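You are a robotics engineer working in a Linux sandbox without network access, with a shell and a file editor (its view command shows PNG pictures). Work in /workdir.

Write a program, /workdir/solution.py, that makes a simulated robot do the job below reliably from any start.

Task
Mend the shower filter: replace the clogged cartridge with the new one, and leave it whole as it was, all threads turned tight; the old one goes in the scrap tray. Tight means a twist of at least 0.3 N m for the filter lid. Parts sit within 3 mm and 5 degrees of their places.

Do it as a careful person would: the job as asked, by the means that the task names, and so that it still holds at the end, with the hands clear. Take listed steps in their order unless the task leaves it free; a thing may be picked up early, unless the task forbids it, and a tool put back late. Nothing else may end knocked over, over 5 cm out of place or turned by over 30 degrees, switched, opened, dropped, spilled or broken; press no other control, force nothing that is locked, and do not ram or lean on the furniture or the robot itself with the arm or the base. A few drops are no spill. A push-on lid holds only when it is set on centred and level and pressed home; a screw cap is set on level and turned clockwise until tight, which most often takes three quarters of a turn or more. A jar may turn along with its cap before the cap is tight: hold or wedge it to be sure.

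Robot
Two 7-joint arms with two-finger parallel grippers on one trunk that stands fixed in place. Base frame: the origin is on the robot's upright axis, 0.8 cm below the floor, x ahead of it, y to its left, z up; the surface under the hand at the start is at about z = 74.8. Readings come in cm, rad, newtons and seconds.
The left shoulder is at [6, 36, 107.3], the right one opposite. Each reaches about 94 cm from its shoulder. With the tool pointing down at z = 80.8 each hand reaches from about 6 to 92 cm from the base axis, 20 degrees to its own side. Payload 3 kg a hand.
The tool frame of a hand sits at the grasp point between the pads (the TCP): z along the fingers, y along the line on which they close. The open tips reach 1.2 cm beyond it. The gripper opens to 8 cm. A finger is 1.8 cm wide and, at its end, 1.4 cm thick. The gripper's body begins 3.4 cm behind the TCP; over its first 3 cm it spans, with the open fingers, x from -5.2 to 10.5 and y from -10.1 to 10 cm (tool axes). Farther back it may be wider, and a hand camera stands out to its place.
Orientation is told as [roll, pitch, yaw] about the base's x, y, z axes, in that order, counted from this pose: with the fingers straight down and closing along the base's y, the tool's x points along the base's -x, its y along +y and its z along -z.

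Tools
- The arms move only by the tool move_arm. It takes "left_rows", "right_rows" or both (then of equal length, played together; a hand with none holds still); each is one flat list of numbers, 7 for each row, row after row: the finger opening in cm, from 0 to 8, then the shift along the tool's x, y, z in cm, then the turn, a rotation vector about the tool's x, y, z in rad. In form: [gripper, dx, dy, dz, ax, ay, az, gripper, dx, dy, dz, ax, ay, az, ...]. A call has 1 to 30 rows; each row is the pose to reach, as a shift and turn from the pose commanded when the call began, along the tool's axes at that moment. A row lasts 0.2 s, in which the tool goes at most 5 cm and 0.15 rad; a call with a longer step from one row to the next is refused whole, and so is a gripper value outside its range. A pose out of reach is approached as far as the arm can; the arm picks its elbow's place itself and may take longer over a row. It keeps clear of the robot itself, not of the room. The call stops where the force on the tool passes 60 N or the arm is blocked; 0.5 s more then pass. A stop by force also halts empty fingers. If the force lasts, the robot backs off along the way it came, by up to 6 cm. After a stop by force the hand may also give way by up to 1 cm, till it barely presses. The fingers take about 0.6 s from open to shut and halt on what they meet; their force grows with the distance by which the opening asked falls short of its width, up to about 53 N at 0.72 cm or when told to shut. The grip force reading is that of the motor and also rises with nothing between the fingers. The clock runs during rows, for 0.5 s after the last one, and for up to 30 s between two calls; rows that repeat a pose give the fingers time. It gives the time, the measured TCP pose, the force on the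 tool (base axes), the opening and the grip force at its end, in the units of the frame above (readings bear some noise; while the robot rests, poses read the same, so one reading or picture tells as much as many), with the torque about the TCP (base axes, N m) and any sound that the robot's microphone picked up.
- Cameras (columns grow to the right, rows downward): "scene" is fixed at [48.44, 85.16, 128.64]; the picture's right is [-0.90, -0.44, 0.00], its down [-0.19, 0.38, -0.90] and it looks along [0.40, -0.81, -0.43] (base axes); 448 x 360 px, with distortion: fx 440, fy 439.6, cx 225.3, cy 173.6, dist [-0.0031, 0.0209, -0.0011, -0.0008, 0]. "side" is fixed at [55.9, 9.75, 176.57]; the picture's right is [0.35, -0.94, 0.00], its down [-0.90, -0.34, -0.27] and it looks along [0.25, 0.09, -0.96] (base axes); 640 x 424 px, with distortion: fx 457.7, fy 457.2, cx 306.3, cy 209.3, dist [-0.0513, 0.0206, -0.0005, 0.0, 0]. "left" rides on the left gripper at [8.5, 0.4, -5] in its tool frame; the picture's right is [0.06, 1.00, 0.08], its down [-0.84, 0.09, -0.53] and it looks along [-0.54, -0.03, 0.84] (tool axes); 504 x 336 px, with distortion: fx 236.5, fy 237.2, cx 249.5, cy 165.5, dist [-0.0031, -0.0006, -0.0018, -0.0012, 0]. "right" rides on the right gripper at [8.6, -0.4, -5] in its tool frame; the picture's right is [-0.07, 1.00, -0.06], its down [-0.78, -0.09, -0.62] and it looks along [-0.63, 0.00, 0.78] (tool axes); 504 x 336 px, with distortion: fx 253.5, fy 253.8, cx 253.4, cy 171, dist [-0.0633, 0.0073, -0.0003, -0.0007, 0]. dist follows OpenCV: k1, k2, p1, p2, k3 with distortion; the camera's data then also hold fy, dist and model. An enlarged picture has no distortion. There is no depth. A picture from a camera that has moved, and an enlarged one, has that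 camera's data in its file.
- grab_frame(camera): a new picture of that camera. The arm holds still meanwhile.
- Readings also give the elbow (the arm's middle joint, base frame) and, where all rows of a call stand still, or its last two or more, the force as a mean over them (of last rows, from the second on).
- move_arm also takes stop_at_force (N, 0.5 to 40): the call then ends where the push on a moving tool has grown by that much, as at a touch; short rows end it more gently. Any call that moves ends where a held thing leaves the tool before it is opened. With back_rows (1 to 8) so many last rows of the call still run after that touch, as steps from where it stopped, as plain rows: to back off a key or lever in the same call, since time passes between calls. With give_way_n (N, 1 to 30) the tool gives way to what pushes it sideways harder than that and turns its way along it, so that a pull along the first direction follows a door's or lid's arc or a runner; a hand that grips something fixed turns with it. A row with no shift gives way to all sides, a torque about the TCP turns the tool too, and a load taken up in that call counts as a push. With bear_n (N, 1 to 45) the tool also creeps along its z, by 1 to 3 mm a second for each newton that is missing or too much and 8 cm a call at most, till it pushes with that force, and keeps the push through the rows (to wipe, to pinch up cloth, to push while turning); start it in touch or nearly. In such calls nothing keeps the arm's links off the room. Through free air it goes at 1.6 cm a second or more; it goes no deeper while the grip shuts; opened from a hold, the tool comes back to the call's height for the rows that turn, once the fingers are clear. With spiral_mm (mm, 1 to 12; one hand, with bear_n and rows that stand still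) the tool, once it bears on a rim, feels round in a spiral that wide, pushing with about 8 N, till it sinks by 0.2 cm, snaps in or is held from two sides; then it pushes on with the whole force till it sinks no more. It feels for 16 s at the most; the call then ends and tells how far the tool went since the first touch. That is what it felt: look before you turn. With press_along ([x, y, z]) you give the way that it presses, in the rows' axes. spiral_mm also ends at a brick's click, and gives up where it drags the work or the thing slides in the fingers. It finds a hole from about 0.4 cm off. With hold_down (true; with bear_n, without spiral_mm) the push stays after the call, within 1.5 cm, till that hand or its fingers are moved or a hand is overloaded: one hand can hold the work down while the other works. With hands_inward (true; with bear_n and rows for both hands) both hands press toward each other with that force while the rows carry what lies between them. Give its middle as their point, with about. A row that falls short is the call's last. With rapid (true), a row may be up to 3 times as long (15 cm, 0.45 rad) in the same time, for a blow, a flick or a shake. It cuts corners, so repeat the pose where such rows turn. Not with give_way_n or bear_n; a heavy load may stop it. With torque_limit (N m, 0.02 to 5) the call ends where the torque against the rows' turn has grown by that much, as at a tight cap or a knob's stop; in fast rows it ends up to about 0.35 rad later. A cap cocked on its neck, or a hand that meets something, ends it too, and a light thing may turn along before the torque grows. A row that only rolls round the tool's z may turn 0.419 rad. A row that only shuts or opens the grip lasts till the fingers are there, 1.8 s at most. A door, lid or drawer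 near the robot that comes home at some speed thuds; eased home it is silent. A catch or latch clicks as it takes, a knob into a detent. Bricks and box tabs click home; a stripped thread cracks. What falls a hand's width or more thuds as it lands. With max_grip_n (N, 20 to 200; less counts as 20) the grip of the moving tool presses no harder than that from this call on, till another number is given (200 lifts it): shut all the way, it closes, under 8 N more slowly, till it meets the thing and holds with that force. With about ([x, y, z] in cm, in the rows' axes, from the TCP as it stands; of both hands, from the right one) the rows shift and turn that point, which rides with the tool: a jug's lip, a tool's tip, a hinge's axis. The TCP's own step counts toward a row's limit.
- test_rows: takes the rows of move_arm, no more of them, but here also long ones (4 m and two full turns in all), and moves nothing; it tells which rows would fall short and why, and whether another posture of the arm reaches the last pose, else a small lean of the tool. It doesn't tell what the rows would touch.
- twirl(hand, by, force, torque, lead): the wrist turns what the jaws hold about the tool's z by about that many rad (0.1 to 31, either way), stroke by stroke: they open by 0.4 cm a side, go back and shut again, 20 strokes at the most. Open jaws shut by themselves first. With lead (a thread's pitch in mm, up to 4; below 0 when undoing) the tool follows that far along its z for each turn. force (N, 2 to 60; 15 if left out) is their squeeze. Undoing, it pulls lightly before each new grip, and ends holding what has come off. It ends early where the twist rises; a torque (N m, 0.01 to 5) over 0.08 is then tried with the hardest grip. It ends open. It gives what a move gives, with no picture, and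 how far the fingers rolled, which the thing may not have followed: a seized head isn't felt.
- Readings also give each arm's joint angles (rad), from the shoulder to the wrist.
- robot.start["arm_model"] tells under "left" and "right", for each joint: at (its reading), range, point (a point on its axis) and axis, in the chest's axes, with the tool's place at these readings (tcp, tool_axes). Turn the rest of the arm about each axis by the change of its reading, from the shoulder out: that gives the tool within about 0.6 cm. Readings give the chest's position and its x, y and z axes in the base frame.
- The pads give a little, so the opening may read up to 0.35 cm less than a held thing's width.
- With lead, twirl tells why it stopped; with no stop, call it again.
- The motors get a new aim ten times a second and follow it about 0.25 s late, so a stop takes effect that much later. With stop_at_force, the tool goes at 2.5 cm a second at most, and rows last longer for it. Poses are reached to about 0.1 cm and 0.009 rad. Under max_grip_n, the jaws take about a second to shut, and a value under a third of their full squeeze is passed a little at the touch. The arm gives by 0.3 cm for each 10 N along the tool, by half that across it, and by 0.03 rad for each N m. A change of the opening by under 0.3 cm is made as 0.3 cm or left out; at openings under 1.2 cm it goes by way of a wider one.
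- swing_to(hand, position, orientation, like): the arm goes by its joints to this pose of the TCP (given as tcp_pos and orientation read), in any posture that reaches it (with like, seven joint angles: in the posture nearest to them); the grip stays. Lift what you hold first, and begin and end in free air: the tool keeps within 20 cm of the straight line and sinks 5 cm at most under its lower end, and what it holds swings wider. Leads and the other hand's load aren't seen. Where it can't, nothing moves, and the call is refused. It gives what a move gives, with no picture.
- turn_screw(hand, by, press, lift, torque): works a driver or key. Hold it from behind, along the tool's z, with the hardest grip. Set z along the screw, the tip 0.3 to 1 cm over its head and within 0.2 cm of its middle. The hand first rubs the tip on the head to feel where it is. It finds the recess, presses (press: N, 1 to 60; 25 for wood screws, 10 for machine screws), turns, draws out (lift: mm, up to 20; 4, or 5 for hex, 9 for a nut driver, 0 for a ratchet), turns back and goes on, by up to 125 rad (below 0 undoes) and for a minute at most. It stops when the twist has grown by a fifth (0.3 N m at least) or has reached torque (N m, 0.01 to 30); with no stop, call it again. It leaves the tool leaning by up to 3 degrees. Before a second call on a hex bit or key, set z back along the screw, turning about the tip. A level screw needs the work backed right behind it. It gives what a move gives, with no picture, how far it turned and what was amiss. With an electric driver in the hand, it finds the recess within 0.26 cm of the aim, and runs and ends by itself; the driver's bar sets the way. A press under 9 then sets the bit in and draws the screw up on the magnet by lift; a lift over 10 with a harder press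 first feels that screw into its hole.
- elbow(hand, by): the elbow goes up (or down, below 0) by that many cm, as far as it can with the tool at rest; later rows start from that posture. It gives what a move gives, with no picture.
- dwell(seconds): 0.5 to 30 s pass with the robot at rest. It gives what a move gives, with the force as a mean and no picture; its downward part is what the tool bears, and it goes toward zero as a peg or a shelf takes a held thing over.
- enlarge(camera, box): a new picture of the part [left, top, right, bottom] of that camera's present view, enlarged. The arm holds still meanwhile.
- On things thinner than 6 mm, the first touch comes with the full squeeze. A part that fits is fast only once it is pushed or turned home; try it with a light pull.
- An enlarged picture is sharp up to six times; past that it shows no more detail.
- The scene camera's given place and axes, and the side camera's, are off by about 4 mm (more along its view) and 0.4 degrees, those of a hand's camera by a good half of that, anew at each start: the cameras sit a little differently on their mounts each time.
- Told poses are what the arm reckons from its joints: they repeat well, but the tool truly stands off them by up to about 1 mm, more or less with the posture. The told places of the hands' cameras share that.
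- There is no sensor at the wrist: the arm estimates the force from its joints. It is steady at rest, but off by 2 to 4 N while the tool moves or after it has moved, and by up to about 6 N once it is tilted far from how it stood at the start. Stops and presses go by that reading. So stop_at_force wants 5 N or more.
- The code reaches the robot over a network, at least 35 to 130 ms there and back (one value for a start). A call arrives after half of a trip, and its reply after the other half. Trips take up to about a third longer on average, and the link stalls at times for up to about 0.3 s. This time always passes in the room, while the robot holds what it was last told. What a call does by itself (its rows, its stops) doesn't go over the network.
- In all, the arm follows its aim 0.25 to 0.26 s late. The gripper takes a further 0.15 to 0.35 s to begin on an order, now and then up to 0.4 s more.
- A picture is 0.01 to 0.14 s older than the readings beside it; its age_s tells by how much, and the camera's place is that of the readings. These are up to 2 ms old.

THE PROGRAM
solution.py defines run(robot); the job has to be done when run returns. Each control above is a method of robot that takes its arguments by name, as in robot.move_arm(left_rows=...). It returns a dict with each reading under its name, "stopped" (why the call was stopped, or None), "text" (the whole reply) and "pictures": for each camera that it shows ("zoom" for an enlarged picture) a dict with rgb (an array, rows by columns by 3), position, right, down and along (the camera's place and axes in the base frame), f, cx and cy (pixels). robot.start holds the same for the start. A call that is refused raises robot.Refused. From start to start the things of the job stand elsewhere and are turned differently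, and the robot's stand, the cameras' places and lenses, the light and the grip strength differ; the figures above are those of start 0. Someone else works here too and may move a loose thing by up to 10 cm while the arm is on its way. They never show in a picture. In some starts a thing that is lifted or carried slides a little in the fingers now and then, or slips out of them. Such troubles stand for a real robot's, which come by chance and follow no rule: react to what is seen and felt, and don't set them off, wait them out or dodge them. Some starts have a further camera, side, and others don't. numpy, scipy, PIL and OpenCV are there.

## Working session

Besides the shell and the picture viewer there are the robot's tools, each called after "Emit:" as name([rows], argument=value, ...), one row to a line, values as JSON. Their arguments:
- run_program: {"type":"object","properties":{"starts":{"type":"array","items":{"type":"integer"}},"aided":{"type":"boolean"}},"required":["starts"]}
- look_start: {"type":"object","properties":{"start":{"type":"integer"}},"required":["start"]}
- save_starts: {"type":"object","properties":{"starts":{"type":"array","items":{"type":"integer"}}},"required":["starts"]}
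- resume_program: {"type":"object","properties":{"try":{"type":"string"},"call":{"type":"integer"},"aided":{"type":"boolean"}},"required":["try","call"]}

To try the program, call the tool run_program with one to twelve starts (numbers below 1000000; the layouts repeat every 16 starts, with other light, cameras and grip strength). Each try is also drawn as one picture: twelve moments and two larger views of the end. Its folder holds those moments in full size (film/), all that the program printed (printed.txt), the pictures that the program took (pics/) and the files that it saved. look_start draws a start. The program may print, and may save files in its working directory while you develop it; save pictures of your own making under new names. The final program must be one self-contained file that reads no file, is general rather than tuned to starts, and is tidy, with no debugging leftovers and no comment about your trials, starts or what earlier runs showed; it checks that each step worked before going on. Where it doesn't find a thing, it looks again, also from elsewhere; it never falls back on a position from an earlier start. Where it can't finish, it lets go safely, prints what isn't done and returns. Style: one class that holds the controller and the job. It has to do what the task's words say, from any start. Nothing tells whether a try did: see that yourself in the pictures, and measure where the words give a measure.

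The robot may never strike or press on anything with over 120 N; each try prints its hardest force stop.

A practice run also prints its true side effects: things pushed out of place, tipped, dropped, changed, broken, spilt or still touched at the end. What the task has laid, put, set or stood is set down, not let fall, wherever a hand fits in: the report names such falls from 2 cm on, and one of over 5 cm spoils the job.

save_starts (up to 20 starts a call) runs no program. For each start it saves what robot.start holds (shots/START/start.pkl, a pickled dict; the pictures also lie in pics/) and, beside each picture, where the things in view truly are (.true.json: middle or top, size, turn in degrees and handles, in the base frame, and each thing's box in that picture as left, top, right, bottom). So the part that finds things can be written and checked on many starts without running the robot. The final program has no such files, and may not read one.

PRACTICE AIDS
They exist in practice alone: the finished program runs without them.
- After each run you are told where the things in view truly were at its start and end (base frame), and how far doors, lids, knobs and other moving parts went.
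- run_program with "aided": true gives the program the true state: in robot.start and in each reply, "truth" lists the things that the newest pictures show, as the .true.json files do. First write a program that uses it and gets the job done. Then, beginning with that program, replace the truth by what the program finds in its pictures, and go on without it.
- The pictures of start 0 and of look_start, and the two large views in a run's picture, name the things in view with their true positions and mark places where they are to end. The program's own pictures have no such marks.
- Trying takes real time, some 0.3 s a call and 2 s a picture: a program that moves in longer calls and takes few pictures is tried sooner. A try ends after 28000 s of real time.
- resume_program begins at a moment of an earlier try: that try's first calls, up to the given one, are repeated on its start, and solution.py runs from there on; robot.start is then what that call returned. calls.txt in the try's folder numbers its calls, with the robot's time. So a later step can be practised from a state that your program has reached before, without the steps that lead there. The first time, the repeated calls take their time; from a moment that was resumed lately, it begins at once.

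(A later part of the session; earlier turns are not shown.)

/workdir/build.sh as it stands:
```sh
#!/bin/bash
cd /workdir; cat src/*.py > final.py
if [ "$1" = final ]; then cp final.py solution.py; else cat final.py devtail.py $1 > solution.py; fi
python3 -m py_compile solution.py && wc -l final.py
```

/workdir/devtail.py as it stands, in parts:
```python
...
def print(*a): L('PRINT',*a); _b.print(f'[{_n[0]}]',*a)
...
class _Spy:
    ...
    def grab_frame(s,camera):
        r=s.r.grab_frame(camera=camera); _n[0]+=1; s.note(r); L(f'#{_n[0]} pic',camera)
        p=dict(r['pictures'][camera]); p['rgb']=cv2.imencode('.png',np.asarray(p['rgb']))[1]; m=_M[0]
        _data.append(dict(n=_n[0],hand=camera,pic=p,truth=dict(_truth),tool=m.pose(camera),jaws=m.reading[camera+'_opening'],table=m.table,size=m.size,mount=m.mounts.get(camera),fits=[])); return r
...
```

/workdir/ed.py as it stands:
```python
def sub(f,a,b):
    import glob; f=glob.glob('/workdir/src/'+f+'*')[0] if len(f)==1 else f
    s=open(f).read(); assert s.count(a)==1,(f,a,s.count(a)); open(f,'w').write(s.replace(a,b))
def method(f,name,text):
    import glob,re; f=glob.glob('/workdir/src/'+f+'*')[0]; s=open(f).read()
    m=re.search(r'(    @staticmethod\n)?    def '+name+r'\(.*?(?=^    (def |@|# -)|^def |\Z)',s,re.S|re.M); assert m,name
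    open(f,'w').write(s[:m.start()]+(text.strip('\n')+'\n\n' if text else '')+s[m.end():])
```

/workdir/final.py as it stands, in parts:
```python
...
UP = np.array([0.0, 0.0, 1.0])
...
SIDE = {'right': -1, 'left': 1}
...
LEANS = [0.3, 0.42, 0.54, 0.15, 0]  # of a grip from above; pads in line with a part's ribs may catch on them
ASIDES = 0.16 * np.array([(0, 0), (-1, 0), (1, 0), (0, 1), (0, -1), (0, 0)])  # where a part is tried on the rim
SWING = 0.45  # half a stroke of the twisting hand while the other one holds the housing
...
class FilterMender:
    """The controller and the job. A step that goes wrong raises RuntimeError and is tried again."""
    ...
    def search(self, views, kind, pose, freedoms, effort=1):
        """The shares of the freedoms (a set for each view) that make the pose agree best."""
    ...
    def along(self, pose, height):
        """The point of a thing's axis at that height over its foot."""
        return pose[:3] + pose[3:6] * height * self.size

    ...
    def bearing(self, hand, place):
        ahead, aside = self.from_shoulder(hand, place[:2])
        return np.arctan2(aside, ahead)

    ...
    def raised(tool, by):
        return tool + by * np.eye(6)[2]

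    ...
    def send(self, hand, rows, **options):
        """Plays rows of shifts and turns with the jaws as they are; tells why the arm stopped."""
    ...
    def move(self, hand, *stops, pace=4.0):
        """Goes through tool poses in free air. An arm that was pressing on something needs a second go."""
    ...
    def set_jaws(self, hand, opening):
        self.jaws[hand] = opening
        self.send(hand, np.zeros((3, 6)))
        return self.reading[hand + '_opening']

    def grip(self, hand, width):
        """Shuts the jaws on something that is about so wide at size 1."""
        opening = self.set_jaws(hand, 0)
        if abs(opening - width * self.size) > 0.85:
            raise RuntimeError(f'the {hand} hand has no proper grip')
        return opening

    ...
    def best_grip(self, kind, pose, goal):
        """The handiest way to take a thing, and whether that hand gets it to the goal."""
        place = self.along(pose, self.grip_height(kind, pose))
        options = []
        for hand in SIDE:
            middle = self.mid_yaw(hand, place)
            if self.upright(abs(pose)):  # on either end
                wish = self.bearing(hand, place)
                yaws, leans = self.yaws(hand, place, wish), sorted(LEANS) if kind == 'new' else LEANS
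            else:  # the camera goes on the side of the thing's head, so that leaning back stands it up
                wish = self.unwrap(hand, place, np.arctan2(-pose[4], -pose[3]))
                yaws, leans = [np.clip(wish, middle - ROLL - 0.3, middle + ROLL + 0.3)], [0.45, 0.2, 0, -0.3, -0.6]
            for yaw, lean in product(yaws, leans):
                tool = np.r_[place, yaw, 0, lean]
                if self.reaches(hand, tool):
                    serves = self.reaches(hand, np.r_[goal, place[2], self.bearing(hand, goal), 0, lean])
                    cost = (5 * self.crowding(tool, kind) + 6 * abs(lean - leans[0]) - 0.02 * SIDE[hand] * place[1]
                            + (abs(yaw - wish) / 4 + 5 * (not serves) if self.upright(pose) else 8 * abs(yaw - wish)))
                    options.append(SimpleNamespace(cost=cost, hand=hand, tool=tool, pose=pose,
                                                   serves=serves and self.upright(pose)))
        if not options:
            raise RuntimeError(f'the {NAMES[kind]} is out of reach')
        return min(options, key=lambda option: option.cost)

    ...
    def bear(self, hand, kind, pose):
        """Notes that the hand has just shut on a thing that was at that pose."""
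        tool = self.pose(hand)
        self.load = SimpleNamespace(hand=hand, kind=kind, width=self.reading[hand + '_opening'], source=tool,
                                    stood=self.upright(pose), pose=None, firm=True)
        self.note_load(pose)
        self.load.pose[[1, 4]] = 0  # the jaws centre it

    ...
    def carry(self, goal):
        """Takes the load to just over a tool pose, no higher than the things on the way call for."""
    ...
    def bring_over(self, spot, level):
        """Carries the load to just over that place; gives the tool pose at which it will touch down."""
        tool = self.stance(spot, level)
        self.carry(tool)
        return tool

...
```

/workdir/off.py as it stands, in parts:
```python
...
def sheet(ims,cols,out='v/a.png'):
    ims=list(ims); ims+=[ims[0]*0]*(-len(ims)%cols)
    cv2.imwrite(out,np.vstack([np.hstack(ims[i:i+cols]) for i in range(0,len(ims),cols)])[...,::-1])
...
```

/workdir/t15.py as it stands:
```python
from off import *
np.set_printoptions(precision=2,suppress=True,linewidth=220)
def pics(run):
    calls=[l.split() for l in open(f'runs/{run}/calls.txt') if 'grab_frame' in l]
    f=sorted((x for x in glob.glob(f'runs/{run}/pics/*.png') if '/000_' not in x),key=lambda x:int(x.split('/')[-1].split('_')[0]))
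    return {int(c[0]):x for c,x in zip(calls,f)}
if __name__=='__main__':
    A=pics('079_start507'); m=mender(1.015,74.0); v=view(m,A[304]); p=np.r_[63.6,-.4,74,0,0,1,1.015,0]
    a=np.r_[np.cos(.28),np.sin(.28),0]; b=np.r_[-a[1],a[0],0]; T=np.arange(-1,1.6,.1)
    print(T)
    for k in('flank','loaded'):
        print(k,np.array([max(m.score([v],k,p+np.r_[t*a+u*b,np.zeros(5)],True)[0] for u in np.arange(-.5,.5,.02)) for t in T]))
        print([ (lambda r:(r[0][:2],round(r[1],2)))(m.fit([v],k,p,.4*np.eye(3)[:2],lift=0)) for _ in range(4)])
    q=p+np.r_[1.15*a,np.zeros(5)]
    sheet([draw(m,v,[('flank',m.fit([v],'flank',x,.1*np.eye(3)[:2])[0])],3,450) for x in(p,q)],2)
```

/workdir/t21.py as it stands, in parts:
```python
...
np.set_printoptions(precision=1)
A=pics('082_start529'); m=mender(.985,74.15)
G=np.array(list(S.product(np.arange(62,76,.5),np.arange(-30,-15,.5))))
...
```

Emit:
resume_program(try="088_start544", call=343, aided=true)

```text
start 544: the program ran to its end; ended at 717 s after 7 calls; force stops 0; side effects: filter lid on the floor; filter housing was pushed out of place; picture: runs/090_start544/film.png
truly, at the start (base frame, cm): new cartridge middle [74.9, 33.3, 80.8], turned -83.0 degrees; filter lid middle [78.9, 15.1, 86.1], turned -121.0 degrees; scrap tray top [82.0, -5.0, 76.4], turned 97.0 degrees; scrap tray middle [82.0, -5.0, 77.6], turned 97.0 degrees
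truly, at the end (base frame, cm): new cartridge middle [64.3, 0.4, 80.4], turned -83.0 degrees; filter lid middle [17.5, -21.8, 7.5], turned -35.0 degrees; clogged cartridge middle [82.6, -4.7, 81.2], turned -90.0 degrees; scrap tray top [82.0, -5.0, 76.4], turned 97.0 degrees; filter housing middle [64.4, 0.3, 78.9], turned -71.0 degrees; scrap tray middle [82.0, -5.0, 77.6], turned 97.0 degrees; shower filter kit board middle [81.0, 12.8, 75.4], turned -83.0 degrees
t: 716.3
left_tcp_pos: [62.03, 31.02, 105.86]
left_orientation: [-0.001, 0.0, -0.005]
left_force: [0 ... stopped in row 13 (right hand): the held thing left the tool; the commanded pose is now the measured one []
{'right_tcp_pos': [63.83, -8.85, 88.84], 'right_orientation': [0.0, -0.304, 0.33], 'right_opening': 3.09}
None [([47.5, -14.4, 68.6], 6, -24.0)]
None [([44.5, -15.1, 53.5], 123, -113.0)]
None [([42.2, -15.6, 38.9], 159, -128.0)]
None [([40.0, -16.1, 20.5], 80, -64.0)]
None [([34.6, -17.5, 7.0], 68, -49.0)]
None [([27.2, -19.3, 9.8], 173, -128.0)]
None [([21.0, -20.9, 9.1], 100, -88.0)]
```

```bash
cd /workdir && ./build.sh final
```

```text
1253 final.py
```

```bash
cd /workdir && cat slip.py | head -30; cat > t22.py <<'E'
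import glob,re,numpy as np
N={'lid':'filter lid','new cartridge':'new cartridge','old cartridge':'clogged cartridge','filter':'filter housing','housing':'filter housing'}
R=set()
for f in sorted(glob.glob('runs/*/log.txt')):
    L=open(f).read().split('\n')
    for i,l in enumerate(L):
        g=re.search(r'PRINT.*the (.*) has slipped out',l)
        if not g: continue
        c=next((L[k] for k in range(i-1,0,-1) if re.match(r' *#\d+ t',L[k])),None); s=next((x for x in L[i:] if '= stock' in x),None)
        if not s or not c: continue
        t=re.search("'"+N[g[1]]+r"': \(\[(.*?)\], (\d+)",s)
        if not t: continue
        n=[float(x) for x in re.findall(r'-?\d+\.?\d*',c)]; p=np.array(n[3:6]); o=n[6:9]; e=np.array(eval(t[1])); d=(e-p)[:2]; y=o[2]
        R.add('%-8s %s z%.0f lean %.2f yaw %.1f ahead %5.1f aside %5.1f tilt %s %s'%(g[1][:8],p[:2].round(),p[2]-74.3,-o[1],y,d@[np.cos(y),np.sin(y)],d@[-np.sin(y),np.cos(y)],t[2],f[5:-8].replace('_start',':')))
print('\n'.join(sorted(R)))
E
python3 t22.py; grep -n max_grip src*/*.py | head
```

```text
import re,sys,glob
for f in sorted(glob.glob(sys.argv[1]+'_start*/log.txt')):
    print('==',f); last=None; n=0; gone=False
    for l in open(f):
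        m=re.search(r'\[([-\d. ]+)\] tilt (\d+)',l)
        if l.startswith('grip'): n+=1; last=None; gone=False
        if gone: continue
        if m and l.startswith(('grip','carry')):
            v=[float(x) for x in m.group(1).split()]
            if last is not None and (max(abs(a-b) for a,b in zip(v,last))>0.25 or 'None []' not in l): print('   prev',prev.strip()[:100]); print(n,l.strip()[:150]); gone='left the' in l
            last=v
        elif l.startswith(('MOVED','carry')): print(n,l.strip()[:150])
        prev=l
filter   [69.  1.] z12 lean 0.24 yaw 0.6 ahead  -0.2 aside   0.1 tilt 0 041:105
filter   [70.  2.] z14 lean 0.30 yaw -0.4 ahead  -0.6 aside   0.1 tilt 0 062:205
filter   [72.  5.] z13 lean 0.30 yaw -0.5 ahead  -1.0 aside  -0.2 tilt 0 058:145
filter   [76. -4.] z12 lean 0.26 yaw 0.4 ahead  -6.8 aside   3.8 tilt 89 042:120
lid      [ 62. -12.] z8 lean -0.27 yaw -0.6 ahead  -9.0 aside  -1.2 tilt 147 025:13
lid      [ 65. -15.] z8 lean 0.30 yaw 0.3 ahead   0.8 aside  -1.0 tilt 0 058:146
lid      [ 66. -18.] z7 lean -0.55 yaw -0.7 ahead   4.2 aside   0.6 tilt 90 087:529
lid      [ 67. -14.] z6 lean -0.00 yaw -2.7 ahead  -0.2 aside  -1.7 tilt 0 042:121
lid      [ 68. -26.] z8 lean -0.03 yaw 1.9 ahead   0.1 aside  -0.1 tilt 0 025:9
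lid      [64.  0.] z16 lean -0.00 yaw -2.5 ahead   0.0 aside   0.0 tilt 0 025:13
lid      [65.  0.] z15 lean 0.92 yaw 2.0 ahead   0.2 aside   0.0 tilt 0 058:143
lid      [65. -1.] z16 lean -0.00 yaw -2.5 ahead  11.8 aside   4.5 tilt 147 041:106
lid      [66. -0.] z16 lean 0.92 yaw 2.0 ahead   0.1 aside  -0.1 tilt 0 060:150
lid      [67.  5.] z6 lean -0.01 yaw -2.2 ahead  -4.1 aside   1.1 tilt 147 056:120
lid      [67. -6.] z16 lean 0.92 yaw 2.0 ahead -24.6 aside  -0.4 tilt 0 062:204
lid      [68. -5.] z16 lean 0.93 yaw 2.0 ahead   6.6 aside  -0.4 tilt 0 039:19
new cart [68.  7.] z15 lean 0.00 yaw -0.1 ahead   0.1 aside   0.3 tilt 0 058:149
new cart [69. 10.] z11 lean 0.01 yaw -0.1 ahead   0.5 aside   2.0 tilt 0 043:124
new cart [72. 18.] z12 lean 0.00 yaw -0.0 ahead   0.7 aside   2.4 tilt 0 041:102
new cart [76. 23.] z12 lean 0.01 yaw -0.1 ahead   0.5 aside   1.5 tilt 0 042:106
new cart [76. 29.] z15 lean -0.00 yaw -0.1 ahead  -3.2 aside   7.0 tilt 99 025:7
old cart [64. -0.] z14 lean 0.60 yaw 1.6 ahead  -0.0 aside   0.2 tilt 0 042:112
old cart [67. -8.] z11 lean 0.60 yaw 1.6 ahead   0.3 aside   0.6 tilt 0 060:151
old cart [68. -9.] z12 lean 0.60 yaw 1.6 ahead   5.8 aside  -3.7 tilt 90 041:106
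old cart [77. -5.] z16 lean 0.60 yaw 1.3 ahead  -1.0 aside   1.4 tilt 0 057:132
old cart [84. -4.] z15 lean 0.60 yaw 0.9 ahead -15.5 aside  10.8 tilt 92 043:132
```

```bash
cd /workdir && cat > e23.py <<'E'

def run(robot):
    m=FilterMender(robot); h='right'; m.table=74.85; m.size=.99; m.size_doubt=0; m.tray=np.array([82,-5.]); m.body='loaded'; m.bench=64.4
    def lid():
        for c in ('scene','right'):
            for t in robot.grab_frame(camera=c)['truth']:
                if t.get('name')=='filter lid': return t
    m.things={'loaded':np.r_[64.4,.3,m.table,0,0,1,m.size,0]}
    t=lid(); print('lid',t['centre'],'tool',m.pose(h).round(2))
    pose=np.r_[t['centre'][:2],m.table,UP,m.size,0]
    if YAW is not None:
        tool=np.r_[m.along(pose,3.1),YAW,0,LEAN]; m.move(h,m.raised(m.pose(h),14),m.raised(tool,14),m.raised(tool,4)); m.move(h,tool,pace=1)
    w=m.grip(h,6.06); m.bear(h,'lid',pose)
    if SHORT: print('open',m.set_jaws(h,w-SHORT),m.reading[h+'_finger_force'])
    if MAXG: m.send(h,np.zeros((3,6)),max_grip_n=MAXG); print(m.reading[h+'_finger_force'])
    try:
        m.carry(m.pose(h)); m.bring_over(m.things['loaded'][:2],m.table+10.4); print('no slip')
    except RuntimeError as e: print(e,m.pose(h).round(2),m.reading[h+'_opening'])
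    for k in range(2):
        t=lid(); print(t and (t['centre'],t['tilt'])); robot.dwell(seconds=2)
E
cat > x.sh <<'E'
#!/bin/bash
cd /workdir; (cat final.py; echo "YAW,LEAN,SHORT,MAXG=$1"; cat e23.py) > solution.py
E
chmod +x x.sh; ./x.sh None,0,0,0
```

```text
(no output)
```

Emit:
resume_program(try="088_start544", call=339, aided=true)

```text
start 544: the program ran to its end; ended at 721 s after 8 calls; force stops 0; side effects: filter lid on the floor; filter housing was pushed out of place; picture: runs/091_start544/film.png
truly, at the start (base frame, cm): new cartridge middle [74.9, 33.3, 80.8], turned -83.0 degrees; filter lid middle [78.9, 15.1, 86.1], turned -121.0 degrees; scrap tray top [82.0, -5.0, 76.4], turned 97.0 degrees; scrap tray middle [82.0, -5.0, 77.6], turned 97.0 degrees
truly, at the end (base frame, cm): new cartridge middle [64.3, 0.4, 80.4], turned -83.0 degrees; filter lid middle [25.9, -16.9, 3.9], turned 24.0 degrees; clogged cartridge middle [82.6, -4.7, 81.2], turned -90.0 degrees; scrap tray top [82.0, -5.0, 76.4], turned 97.0 degrees; filter housing middle [64.4, 0.3, 78.9], turned -71.0 degrees; scrap tray middle [82.0, -5.0, 77.6], turned 97.0 degrees; shower filter kit board middle [81.0, 12.8, 75.4], turned -83.0 degrees
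lid [63.3, -15.8, 77.7] tool [ 63.33 -15.78  77.93   0.34   0.     0.3 ]
the lid has slipped out [63.76 -8.9  88.57  0.33  0.    0.3 ] 0.97
([26.3, -16.0, 15.4], 5)
([25.6, -17.1, 3.9], 90)
```

```bash
cd /workdir && ./x.sh None,0,0.4,0
```

```text
(no output)
```

Emit:
resume_program(try="088_start544", call=339, aided=true)

```text
start 544: the program ran to its end; ended at 722 s after 9 calls; force stops 0; side effects: filter lid on the floor; filter housing was pushed out of place; picture: runs/092_start544/film.png
truly, at the start (base frame, cm): new cartridge middle [74.9, 33.3, 80.8], turned -83.0 degrees; filter lid middle [78.9, 15.1, 86.1], turned -121.0 degrees; scrap tray top [82.0, -5.0, 76.4], turned 97.0 degrees; scrap tray middle [82.0, -5.0, 77.6], turned 97.0 degrees
truly, at the end (base frame, cm): new cartridge middle [64.3, 0.4, 80.4], turned -83.0 degrees; filter lid middle [31.5, -14.5, 3.5], turned -47.0 degrees; clogged cartridge middle [82.6, -4.7, 81.2], turned -90.0 degrees; scrap tray top [82.0, -5.0, 76.4], turned 97.0 degrees; filter housing middle [64.4, 0.3, 78.9], turned -71.0 degrees; scrap tray middle [82.0, -5.0, 77.6], turned 97.0 degrees; shower filter kit board middle [81.0, 12.8, 75.4], turned -83.0 degrees
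lid [63.3, -15.8, 77.7] tool [ 63.33 -15.78  77.93   0.34   0.     0.3 ]
open 5.98 32.9
the lid has slipped out [ 63.68 -10.15  87.92   0.33   0.     0.3 ] 5.63
([42.2, -16.9, 47.5], 26)
([31.5, -14.5, 3.5], 147)
```

```bash
cd /workdir && ./x.sh None,0,0.4,20
```

```text
(no output)
```

Emit:
resume_program(try="088_start544", call=339, aided=true)

```text
start 544: the program ran to its end; ended at 726 s after 10 calls; force stops 0; side effects: filter housing was pushed out of place; filter lid is still touched; picture: runs/093_start544/film.png
truly, at the start (base frame, cm): new cartridge middle [74.9, 33.3, 80.8], turned -83.0 degrees; filter lid middle [78.9, 15.1, 86.1], turned -121.0 degrees; scrap tray top [82.0, -5.0, 76.4], turned 97.0 degrees; scrap tray middle [82.0, -5.0, 77.6], turned 97.0 degrees
truly, at the end (base frame, cm): new cartridge middle [64.3, 0.4, 80.4], turned -83.0 degrees; filter lid middle [64.5, 0.4, 90.0], turned -27.0 degrees; clogged cartridge middle [82.6, -4.7, 81.2], turned -90.0 degrees; scrap tray top [82.0, -5.0, 76.4], turned 97.0 degrees; filter housing middle [64.4, 0.3, 78.9], turned -71.0 degrees; scrap tray middle [82.0, -5.0, 77.6], turned 97.0 degrees; shower filter kit board middle [81.0, 12.8, 75.4], turned -83.0 degrees
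lid [63.3, -15.8, 77.7] tool [ 63.33 -15.78  77.93   0.34   0.     0.3 ]
open 5.98 32.9
21.9
no slip
([64.5, 0.4, 90.0], 12)
([64.5, 0.4, 90.0], 12)
```

```bash
cd /workdir && ./x.sh 0.33,0,0,0
```

```text
(no output)
```

Emit:
resume_program(try="088_start544", call=339, aided=true)

```text
start 544: the program ran to its end; ended at 728 s after 10 calls; force stops 0; side effects: filter housing was pushed out of place; filter lid is still touched; picture: runs/094_start544/film.png
truly, at the start (base frame, cm): new cartridge middle [74.9, 33.3, 80.8], turned -83.0 degrees; filter lid middle [78.9, 15.1, 86.1], turned -121.0 degrees; scrap tray top [82.0, -5.0, 76.4], turned 97.0 degrees; scrap tray middle [82.0, -5.0, 77.6], turned 97.0 degrees
truly, at the end (base frame, cm): new cartridge middle [64.3, 0.4, 80.4], turned -83.0 degrees; filter lid middle [64.4, 0.3, 90.0], turned -26.0 degrees; clogged cartridge middle [82.6, -4.7, 81.2], turned -90.0 degrees; scrap tray top [82.0, -5.0, 76.4], turned 97.0 degrees; filter housing middle [64.4, 0.3, 78.9], turned -71.0 degrees; scrap tray middle [82.0, -5.0, 77.6], turned 97.0 degrees; shower filter kit board middle [81.0, 12.8, 75.4], turned -83.0 degrees
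lid [63.3, -15.8, 77.7] tool [ 63.33 -15.78  77.93   0.34   0.     0.3 ]
no slip
([64.4, 0.3, 90.0], 0)
([64.4, 0.3, 90.0], 0)
```

```bash
cd /workdir && ./x.sh 1.7,0.3,0,0
```

```text
(no output)
```

Emit:
resume_program(try="088_start544", call=339, aided=true)

```text
start 544: the program ran to its end; ended at 730 s after 10 calls; force stops 0; side effects: filter housing was pushed out of place; filter lid is still touched; picture: runs/095_start544/film.png
truly, at the start (base frame, cm): new cartridge middle [74.9, 33.3, 80.8], turned -83.0 degrees; filter lid middle [78.9, 15.1, 86.1], turned -121.0 degrees; scrap tray top [82.0, -5.0, 76.4], turned 97.0 degrees; scrap tray middle [82.0, -5.0, 77.6], turned 97.0 degrees
truly, at the end (base frame, cm): new cartridge middle [64.3, 0.4, 80.4], turned -83.0 degrees; filter lid middle [64.4, 0.3, 90.0], turned -26.0 degrees; clogged cartridge middle [82.6, -4.7, 81.2], turned -90.0 degrees; scrap tray top [82.0, -5.0, 76.4], turned 97.0 degrees; filter housing middle [64.4, 0.3, 78.9], turned -71.0 degrees; scrap tray middle [82.0, -5.0, 77.6], turned 97.0 degrees; shower filter kit board middle [81.0, 12.8, 75.4], turned -83.0 degrees
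lid [63.3, -15.8, 77.7] tool [ 63.33 -15.78  77.93   0.34   0.     0.3 ]
no slip
([64.4, 0.3, 89.9], 0)
([64.4, 0.3, 90.0], 0)
```

```bash
cd /workdir && sed -i 's/m.carry(m.pose(h)); m.bring_over/m.carry(np.r_[m.pose(h)[:3],1.7,0,.3]); m.bring_over/' e23.py && ./x.sh None,0,0,0
```

```text
(no output)
```

Emit:
resume_program(try="088_start544", call=339, aided=true)

```text
start 544: the program ran to its end; ended at 727 s after 8 calls; force stops 0; side effects: filter housing was pushed out of place; filter lid is still touched; picture: runs/096_start544/film.png
truly, at the start (base frame, cm): new cartridge middle [74.9, 33.3, 80.8], turned -83.0 degrees; filter lid middle [78.9, 15.1, 86.1], turned -121.0 degrees; scrap tray top [82.0, -5.0, 76.4], turned 97.0 degrees; scrap tray middle [82.0, -5.0, 77.6], turned 97.0 degrees
truly, at the end (base frame, cm): new cartridge middle [64.3, 0.4, 80.4], turned -83.0 degrees; filter lid middle [64.4, 0.2, 90.0], turned 52.0 degrees; clogged cartridge middle [82.6, -4.7, 81.2], turned -90.0 degrees; scrap tray top [82.0, -5.0, 76.4], turned 97.0 degrees; filter housing middle [64.4, 0.3, 78.9], turned -71.0 degrees; scrap tray middle [82.0, -5.0, 77.6], turned 97.0 degrees; shower filter kit board middle [81.0, 12.8, 75.4], turned -83.0 degrees
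lid [63.3, -15.8, 77.7] tool [ 63.33 -15.78  77.93   0.34   0.     0.3 ]
no slip
([64.4, 0.2, 90.0], 0)
([64.4, 0.2, 90.0], 0)
```

```bash
cd /workdir && ./build.sh final; for r in 079_start505 079_start506 079_start510 088_start541 088_start550; do echo $r; grep grab_frame runs/$r/calls.txt | awk '$1>120{printf "%s ",$1}'; echo; done
```

```text
1253 final.py
079_start505
201 204 206 210 215 216 224 249 263 264 267 269 272 274 277 279 282 288 305 308 310 315 320 321 324 328 331 334 336 344 345 350 371 374 377 383 384 387 389 392 394 397 399 402 405 409 411 427 428 435 584 586 591 594 597 599 604 605 
079_start506
173 176 178 182 187 188 196 227 230 232 236 241 242 245 249 252 255 258 266 267 271 294 297 300 306 307 310 312 314 316 319 321 324 327 330 332 338 339 346 453 455 462 465 472 473 476 478 481 484 487 489 494 495 
079_start510
220 223 225 229 237 238 241 243 246 248 251 253 256 262 286 289 291 295 300 301 304 308 311 314 317 324 325 329 349 352 355 358 379 380 387 522 524 531 534 537 539 544 545 
088_start541
224 227 229 233 238 239 247 279 282 284 288 293 294 297 301 304 307 310 318 319 324 344 347 350 356 357 360 362 364 366 369 373 374 377 379 382 384 387 390 393 396 402 403 410 552 554 560 563 566 568 573 574 
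088_start550
197 200 202 211 212 215 217 220 222 225 227 230 236 261 264 266 270 275 276 279 283 286 289 292 300 301 306 328 331 334 337 343 344 351 473 475 481 484 487 489 494 495 
```

```bash
cd /workdir && cat > t23.py <<'E'
from t15 import *
ims=[]
for r,k in(('079_start505',383),('079_start506',306),('088_start541',356),('079_start510',237),('088_start550',211),('082_start529',200)):
    ims.append(cv2.putText(cv2.resize(cv2.imread(pics(r)[k]),(378,252)),r[-3:],(5,20),0,.7,(0,255,0),2)[...,::-1])
sheet(ims,3)
E
python3 t23.py
```

```text
(no output)
```

View /workdir/v/a.png

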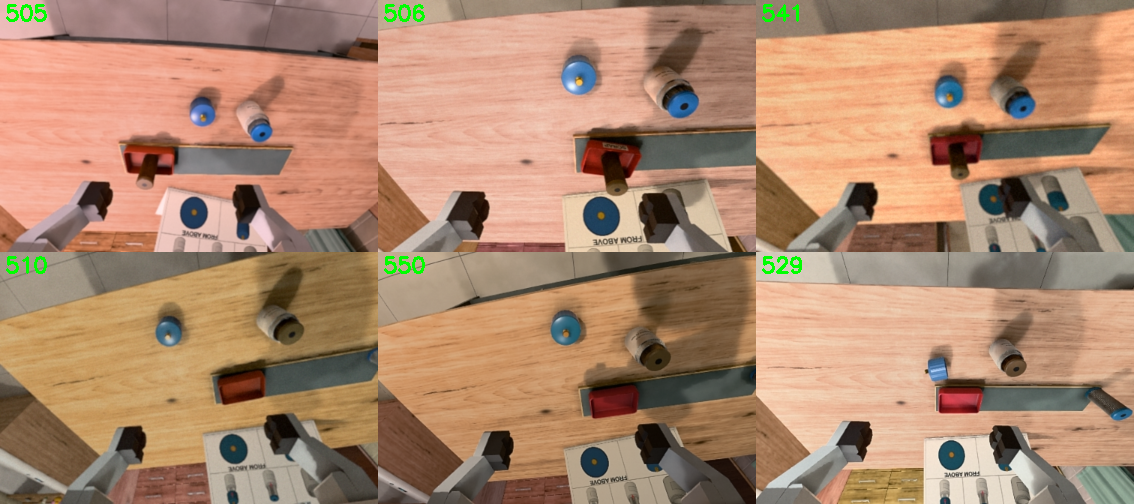

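```bash
cd /workdir && python3 - <<'E'
from ed import *
sub('e','''                wish = self.bearing(hand, place)
''','''                wish = -SIDE[hand] * LENGTHWISE if kind == 'lid' and pose[5] > 0 else self.bearing(hand, place)
''')
sub('a','''ASIDES = ''','''LENGTHWISE = 1.8  # the yaw for carrying the lid: should it fall, it tumbles along the table and not over its edge
ASIDES = ''')
E
./build.sh final; awk 'length>120' final.py; cp -r src src_097; md5sum solution.py
```

```text
1254 final.py
d2e80741c7ab7cb17329d1e2a35ef447  solution.py
```

Emit:
run_program(starts=[552,553,554,555,556,557,558,559,560,561,562,563], aided=false)

```text
start 552: the program ran to its end; ended at 1065 s after 497 calls; force stops 0; side effects: none; picture: runs/097_start552/film.png
truly, at the start (base frame, cm): new cartridge middle [81.4, 13.1, 78.9], turned 65.0 degrees; filter lid middle [80.6, -5.6, 83.4], turned -91.0 degrees; scrap tray top [82.7, -21.6, 74.9], turned 85.0 degrees; scrap tray middle [82.7, -21.6, 76.0], turned 85.0 degrees; filter housing middle [80.6, -5.6, 78.2], turned -91.0 degrees
truly, at the end (base frame, cm): new cartridge middle [80.7, -5.6, 79.6], turned 61.0 degrees; filter lid middle [80.6, -5.6, 83.4], turned -53.0 degrees; clogged cartridge middle [82.4, -21.5, 79.2], turned -91.0 degrees; scrap tray top [82.8, -21.6, 74.9], turned 85.0 degrees; scrap tray middle [82.8, -21.6, 76.0], turned 85.0 degrees; filter housing middle [80.6, -5.6, 78.2], turned -95.0 degrees
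The lid has taken a twist of 1.11 N m.
The filter is mended.

start 553: the program ran to its end; ended at 984 s after 479 calls; force stops 0; side effects: none; picture: runs/097_start553/film.png
truly, at the start (base frame, cm): new cartridge middle [81.7, 11.7, 79.1], turned -171.0 degrees; filter lid middle [82.8, -11.8, 84.0], turned -101.0 degrees; scrap tray top [83.7, -25.8, 74.8], turned 88.0 degrees; filter housing middle [82.8, -11.8, 78.4], turned -101.0 degrees; shower filter kit board middle [85.5, -9.1, 73.8], turned -90.0 degrees
truly, at the end (base frame, cm): new cartridge middle [82.9, -11.8, 79.9], turned 172.0 degrees; filter lid middle [82.9, -11.9, 84.0], turned -56.0 degrees; clogged cartridge middle [83.3, -25.9, 79.5], turned -118.0 degrees; scrap tray top [83.7, -25.8, 74.8], turned 88.0 degrees; scrap tray middle [83.7, -25.8, 76.0], turned 88.0 degrees; filter housing middle [82.9, -11.9, 78.4], turned -93.0 degrees; shower filter kit board middle [85.5, -9.1, 73.8], turned -90.0 degrees
The lid has taken a twist of 0.93 N m.
The filter is mended.

start 554: the program ran to its end; ended at 1092 s after 498 calls; force stops 0; side effects: none; picture: runs/097_start554/film.png
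truly, at the start (base frame, cm): new cartridge middle [77.6, 28.0, 80.5], turned 4.0 degrees; filter lid middle [79.0, 11.5, 85.6], turned -82.0 degrees; scrap tray top [82.5, -7.3, 76.1], turned -100.0 degrees; scrap tray middle [82.5, -7.3, 77.2], turned -100.0 degrees; filter housing middle [79.0, 11.5, 79.8], turned -82.0 degrees; shower filter kit board middle [81.8, 9.1, 75.1], turned -87.0 degrees
truly, at the end (base frame, cm): new cartridge middle [79.1, 11.5, 81.4], turned -16.0 degrees; filter lid middle [79.0, 11.5, 85.6], turned -47.0 degrees; clogged cartridge middle [82.9, -6.9, 80.9], turned -99.0 degrees; scrap tray top [82.5, -7.3, 76.1], turned -100.0 degrees; filter housing middle [79.0, 11.5, 79.8], turned -107.0 degrees; shower filter kit board middle [81.8, 9.1, 75.1], turned -87.0 degrees; scrap tray middle [82.5, -7.3, 77.2], turned -100.0 degrees
The lid has taken a twist of 0.71 N m.
The filter is mended.

start 555: the program ran to its end; ended at 958 s after 453 calls; force stops 0; side effects: none; picture: runs/097_start555/film.png
truly, at the start (base frame, cm): new cartridge middle [76.8, 33.8, 80.1], turned 164.0 degrees; filter lid middle [78.4, 13.7, 85.2], turned -12.0 degrees; scrap tray top [84.0, -6.3, 75.6], turned 91.0 degrees
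truly, at the end (base frame, cm): new cartridge middle [78.4, 13.6, 80.9], turned 157.0 degrees; filter lid middle [78.5, 13.6, 85.1], turned -64.0 degrees; clogged cartridge middle [83.8, -6.0, 80.5], turned -89.0 degrees; scrap tray top [84.0, -6.3, 75.6], turned 91.0 degrees; filter housing middle [78.5, 13.6, 79.3], turned -80.0 degrees; shower filter kit board middle [81.6, 12.5, 74.6], turned -84.0 degrees; scrap tray middle [84.0, -6.3, 76.8], turned 91.0 degrees
The lid has taken a twist of 0.81 N m.
The filter is mended.

start 556: the program ran to its end; ended at 980 s after 456 calls; force stops 0; side effects: none; picture: runs/097_start556/film.png
truly, at the start (base frame, cm): new cartridge middle [77.1, 31.0, 80.8], turned 141.0 degrees; filter lid middle [79.7, 14.2, 85.8], turned -74.0 degrees; scrap tray top [83.2, -5.8, 76.4], turned 100.0 degrees; scrap tray middle [83.2, -5.8, 77.5], turned 100.0 degrees; filter housing middle [79.7, 14.2, 80.1], turned -74.0 degrees
truly, at the end (base frame, cm): new cartridge middle [79.7, 14.0, 81.6], turned 108.0 degrees; filter lid middle [79.8, 14.1, 85.8], turned -109.0 degrees; clogged cartridge middle [83.6, -5.4, 81.2], turned -89.0 degrees; scrap tray top [83.2, -5.8, 76.4], turned 100.0 degrees; filter housing middle [79.8, 14.1, 80.1], turned -106.0 degrees; shower filter kit board middle [82.0, 11.6, 75.5], turned -85.0 degrees; scrap tray middle [83.2, -5.8, 77.5], turned 100.0 degrees
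The lid has taken a twist of 1.13 N m.
The filter is mended.

start 557: the program ran to its end; ended at 1166 s after 545 calls; force stops 0; side effects: none; picture: runs/097_start557/film.png
truly, at the start (base frame, cm): new cartridge middle [80.1, 28.1, 80.6], turned -60.0 degrees; filter lid middle [79.2, 7.5, 85.8], turned -95.0 degrees; scrap tray top [81.4, -11.6, 76.1], turned 91.0 degrees; filter housing middle [79.2, 7.5, 79.9], turned -95.0 degrees; scrap tray middle [81.4, -11.6, 77.2], turned 91.0 degrees; shower filter kit board middle [82.1, 6.5, 75.1], turned -89.0 degrees
truly, at the end (base frame, cm): new cartridge middle [79.1, 7.3, 81.5], turned -59.0 degrees; filter lid middle [79.2, 7.4, 85.8], turned -22.0 degrees; clogged cartridge middle [81.7, -11.5, 81.0], turned -92.0 degrees; scrap tray top [81.4, -11.6, 76.1], turned 91.0 degrees; filter housing middle [79.2, 7.4, 79.9], turned -93.0 degrees; scrap tray middle [81.4, -11.6, 77.2], turned 91.0 degrees; shower filter kit board middle [82.1, 6.5, 75.1], turned -89.0 degrees
The lid has taken a twist of 1.35 N m.
The filter is mended.

start 558: the program ran to its end; ended at 1155 s after 544 calls; force stops 0; side effects: none; picture: runs/097_start558/film.png
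truly, at the start (base frame, cm): new cartridge middle [75.0, 29.7, 79.5], turned 92.0 degrees; filter lid middle [77.9, 11.1, 84.3], turned -71.0 degrees; scrap tray top [81.5, -5.4, 75.3], turned 99.0 degrees; scrap tray middle [81.5, -5.4, 76.5], turned 99.0 degrees
truly, at the end (base frame, cm): new cartridge middle [77.9, 11.0, 80.3], turned 82.0 degrees; filter lid middle [78.0, 11.0, 84.3], turned -70.0 degrees; clogged cartridge middle [81.7, -5.0, 79.9], turned -90.0 degrees; scrap tray top [81.5, -5.4, 75.3], turned 99.0 degrees; filter housing middle [78.0, 11.0, 78.8], turned -80.0 degrees; shower filter kit board middle [81.2, 10.4, 74.3], turned -85.0 degrees; scrap tray middle [81.5, -5.4, 76.5], turned 99.0 degrees
Setback: the lid has slid to the fingertips.
While setting down: the lid has slipped out.
The lid has taken a twist of 1.01 N m.
The filter is mended.

start 559: the program ran to its end; ended at 952 s after 448 calls; force stops 0; side effects: none; picture: runs/097_start559/film.png
truly, at the start (base frame, cm): new cartridge middle [79.7, 21.4, 80.2], turned -60.0 degrees; filter lid middle [78.8, -2.4, 85.2], turned 175.0 degrees; scrap tray top [81.2, -18.9, 76.1], turned 95.0 degrees; scrap tray middle [81.2, -18.9, 77.2], turned 95.0 degrees; filter housing middle [78.8, -2.4, 79.6], turned -107.0 degrees
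truly, at the end (base frame, cm): new cartridge middle [79.2, -2.8, 81.0], turned -69.0 degrees; filter lid middle [79.1, -2.8, 84.9], turned -123.0 degrees; clogged cartridge middle [80.9, -19.0, 80.6], turned -111.0 degrees; scrap tray top [81.2, -18.9, 76.1], turned 95.0 degrees; scrap tray middle [81.2, -18.9, 77.2], turned 95.0 degrees; filter housing middle [79.1, -2.8, 79.6], turned -119.0 degrees
The lid has taken a twist of 1.35 N m.
The filter is mended.

start 560: the program ran to its end; ended at 1133 s after 528 calls; force stops 0; side effects: none; picture: runs/097_start560/film.png
truly, at the start (base frame, cm): new cartridge middle [74.9, 33.3, 80.8], turned -83.0 degrees; filter lid middle [78.9, 15.1, 86.1], turned -121.0 degrees; scrap tray top [82.0, -5.0, 76.4], turned 97.0 degrees; scrap tray middle [82.0, -5.0, 77.6], turned 97.0 degrees; filter housing middle [78.9, 15.1, 80.1], turned -74.0 degrees; shower filter kit board middle [81.0, 12.8, 75.4], turned -83.0 degrees
truly, at the end (base frame, cm): new cartridge middle [79.1, 15.4, 81.6], turned -92.0 degrees; filter lid middle [79.1, 15.4, 85.8], turned -69.0 degrees; clogged cartridge middle [82.6, -4.8, 81.2], turned -91.0 degrees; scrap tray top [82.0, -5.0, 76.4], turned 97.0 degrees; filter housing middle [79.1, 15.4, 80.1], turned -80.0 degrees; shower filter kit board middle [81.0, 12.8, 75.4], turned -83.0 degrees; scrap tray middle [82.0, -5.0, 77.6], turned 97.0 degrees
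Setback: the filter has slid to the fingertips.
The lid has taken a twist of 1.17 N m.
Setback: the filter has slipped out.
The filter is mended.

start 561: the program ran to its end; ended at 1092 s after 500 calls; force stops 0; side effects: none; picture: runs/097_start561/film.png
truly, at the start (base frame, cm): new cartridge middle [77.6, 34.0, 80.0], turned 126.0 degrees; filter lid middle [80.3, 11.2, 85.1], turned 141.0 degrees; scrap tray top [82.5, -8.2, 75.7], turned 93.0 degrees
truly, at the end (base frame, cm): new cartridge middle [80.7, 11.3, 80.8], turned 114.0 degrees; filter lid middle [80.6, 11.3, 84.9], turned -76.0 degrees; clogged cartridge middle [82.1, -8.6, 80.4], turned -118.0 degrees; scrap tray top [82.5, -8.2, 75.7], turned 93.0 degrees; filter housing middle [80.6, 11.3, 79.3], turned -119.0 degrees; shower filter kit board middle [82.5, 10.3, 74.8], turned -87.0 degrees; scrap tray middle [82.5, -8.2, 76.8], turned 93.0 degrees
The lid has taken a twist of 1.21 N m.
The filter is mended.

start 562: the program ran to its end; ended at 1393 s after 620 calls; force stops 0; side effects: none; picture: runs/097_start562/film.png
truly, at the start (base frame, cm): new cartridge middle [82.5, 22.1, 80.6], turned -123.0 degrees; filter lid middle [80.1, 5.9, 85.3], turned -106.0 degrees; scrap tray top [84.3, -12.0, 76.5], turned 87.0 degrees; filter housing middle [80.1, 5.9, 79.9], turned -106.0 degrees; scrap tray middle [84.3, -12.0, 77.7], turned 87.0 degrees
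truly, at the end (base frame, cm): new cartridge middle [80.3, 5.7, 81.4], turned -128.0 degrees; filter lid middle [80.2, 5.7, 85.3], turned -85.0 degrees; clogged cartridge middle [84.8, -11.7, 81.0], turned -123.0 degrees; scrap tray top [84.3, -12.0, 76.5], turned 87.0 degrees; scrap tray middle [84.3, -12.0, 77.7], turned 87.0 degrees; filter housing middle [80.2, 5.7, 79.9], turned -112.0 degrees
Setback: the lid has slipped out.
Setback: the lid has slipped out.
Setback: the lid has slipped out.
Setback: the lid has slipped out.
Setback: the lid has slipped out.
The lid has taken a twist of 1.14 N m.
The filter is mended.

start 563: the program ran to its end; ended at 1229 s after 572 calls; force stops 0; side effects: none; picture: runs/097_start563/film.png
truly, at the start (base frame, cm): new cartridge middle [77.5, 32.2, 79.8], turned -42.0 degrees; filter lid middle [80.3, 14.0, 84.2], turned -85.0 degrees; scrap tray top [84.3, -2.3, 75.9], turned 97.0 degrees; scrap tray middle [84.3, -2.3, 76.9], turned 97.0 degrees
truly, at the end (base frame, cm): new cartridge middle [80.4, 13.7, 80.5], turned -47.0 degrees; filter lid middle [80.4, 13.8, 84.2], turned -30.0 degrees; clogged cartridge middle [84.4, -2.0, 80.1], turned -120.0 degrees; scrap tray top [84.3, -2.3, 75.9], turned 97.0 degrees; filter housing middle [80.4, 13.8, 79.1], turned -92.0 degrees; shower filter kit board middle [82.7, 13.7, 74.9], turned -84.0 degrees
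Setback: the lid is not where it was.
Setback: the lid has slipped out.
The lid has taken a twist of 1.22 N m.
Setback: the filter has slipped out.
Setback: the filter has slid to the fingertips.
While setting down: the filter is not where it was.
The filter is mended.
```

```bash
cd /workdir && md5sum solution.py && wc -l solution.py && python3 -c "import ast;ast.parse(open('solution.py').read());print('ok')" && grep -n -i -E "open\(|truth|pickle|imwrite|debug|\.save" solution.py | head
```

```text
d2e80741c7ab7cb17329d1e2a35ef447  solution.py
1254 solution.py
ok
```

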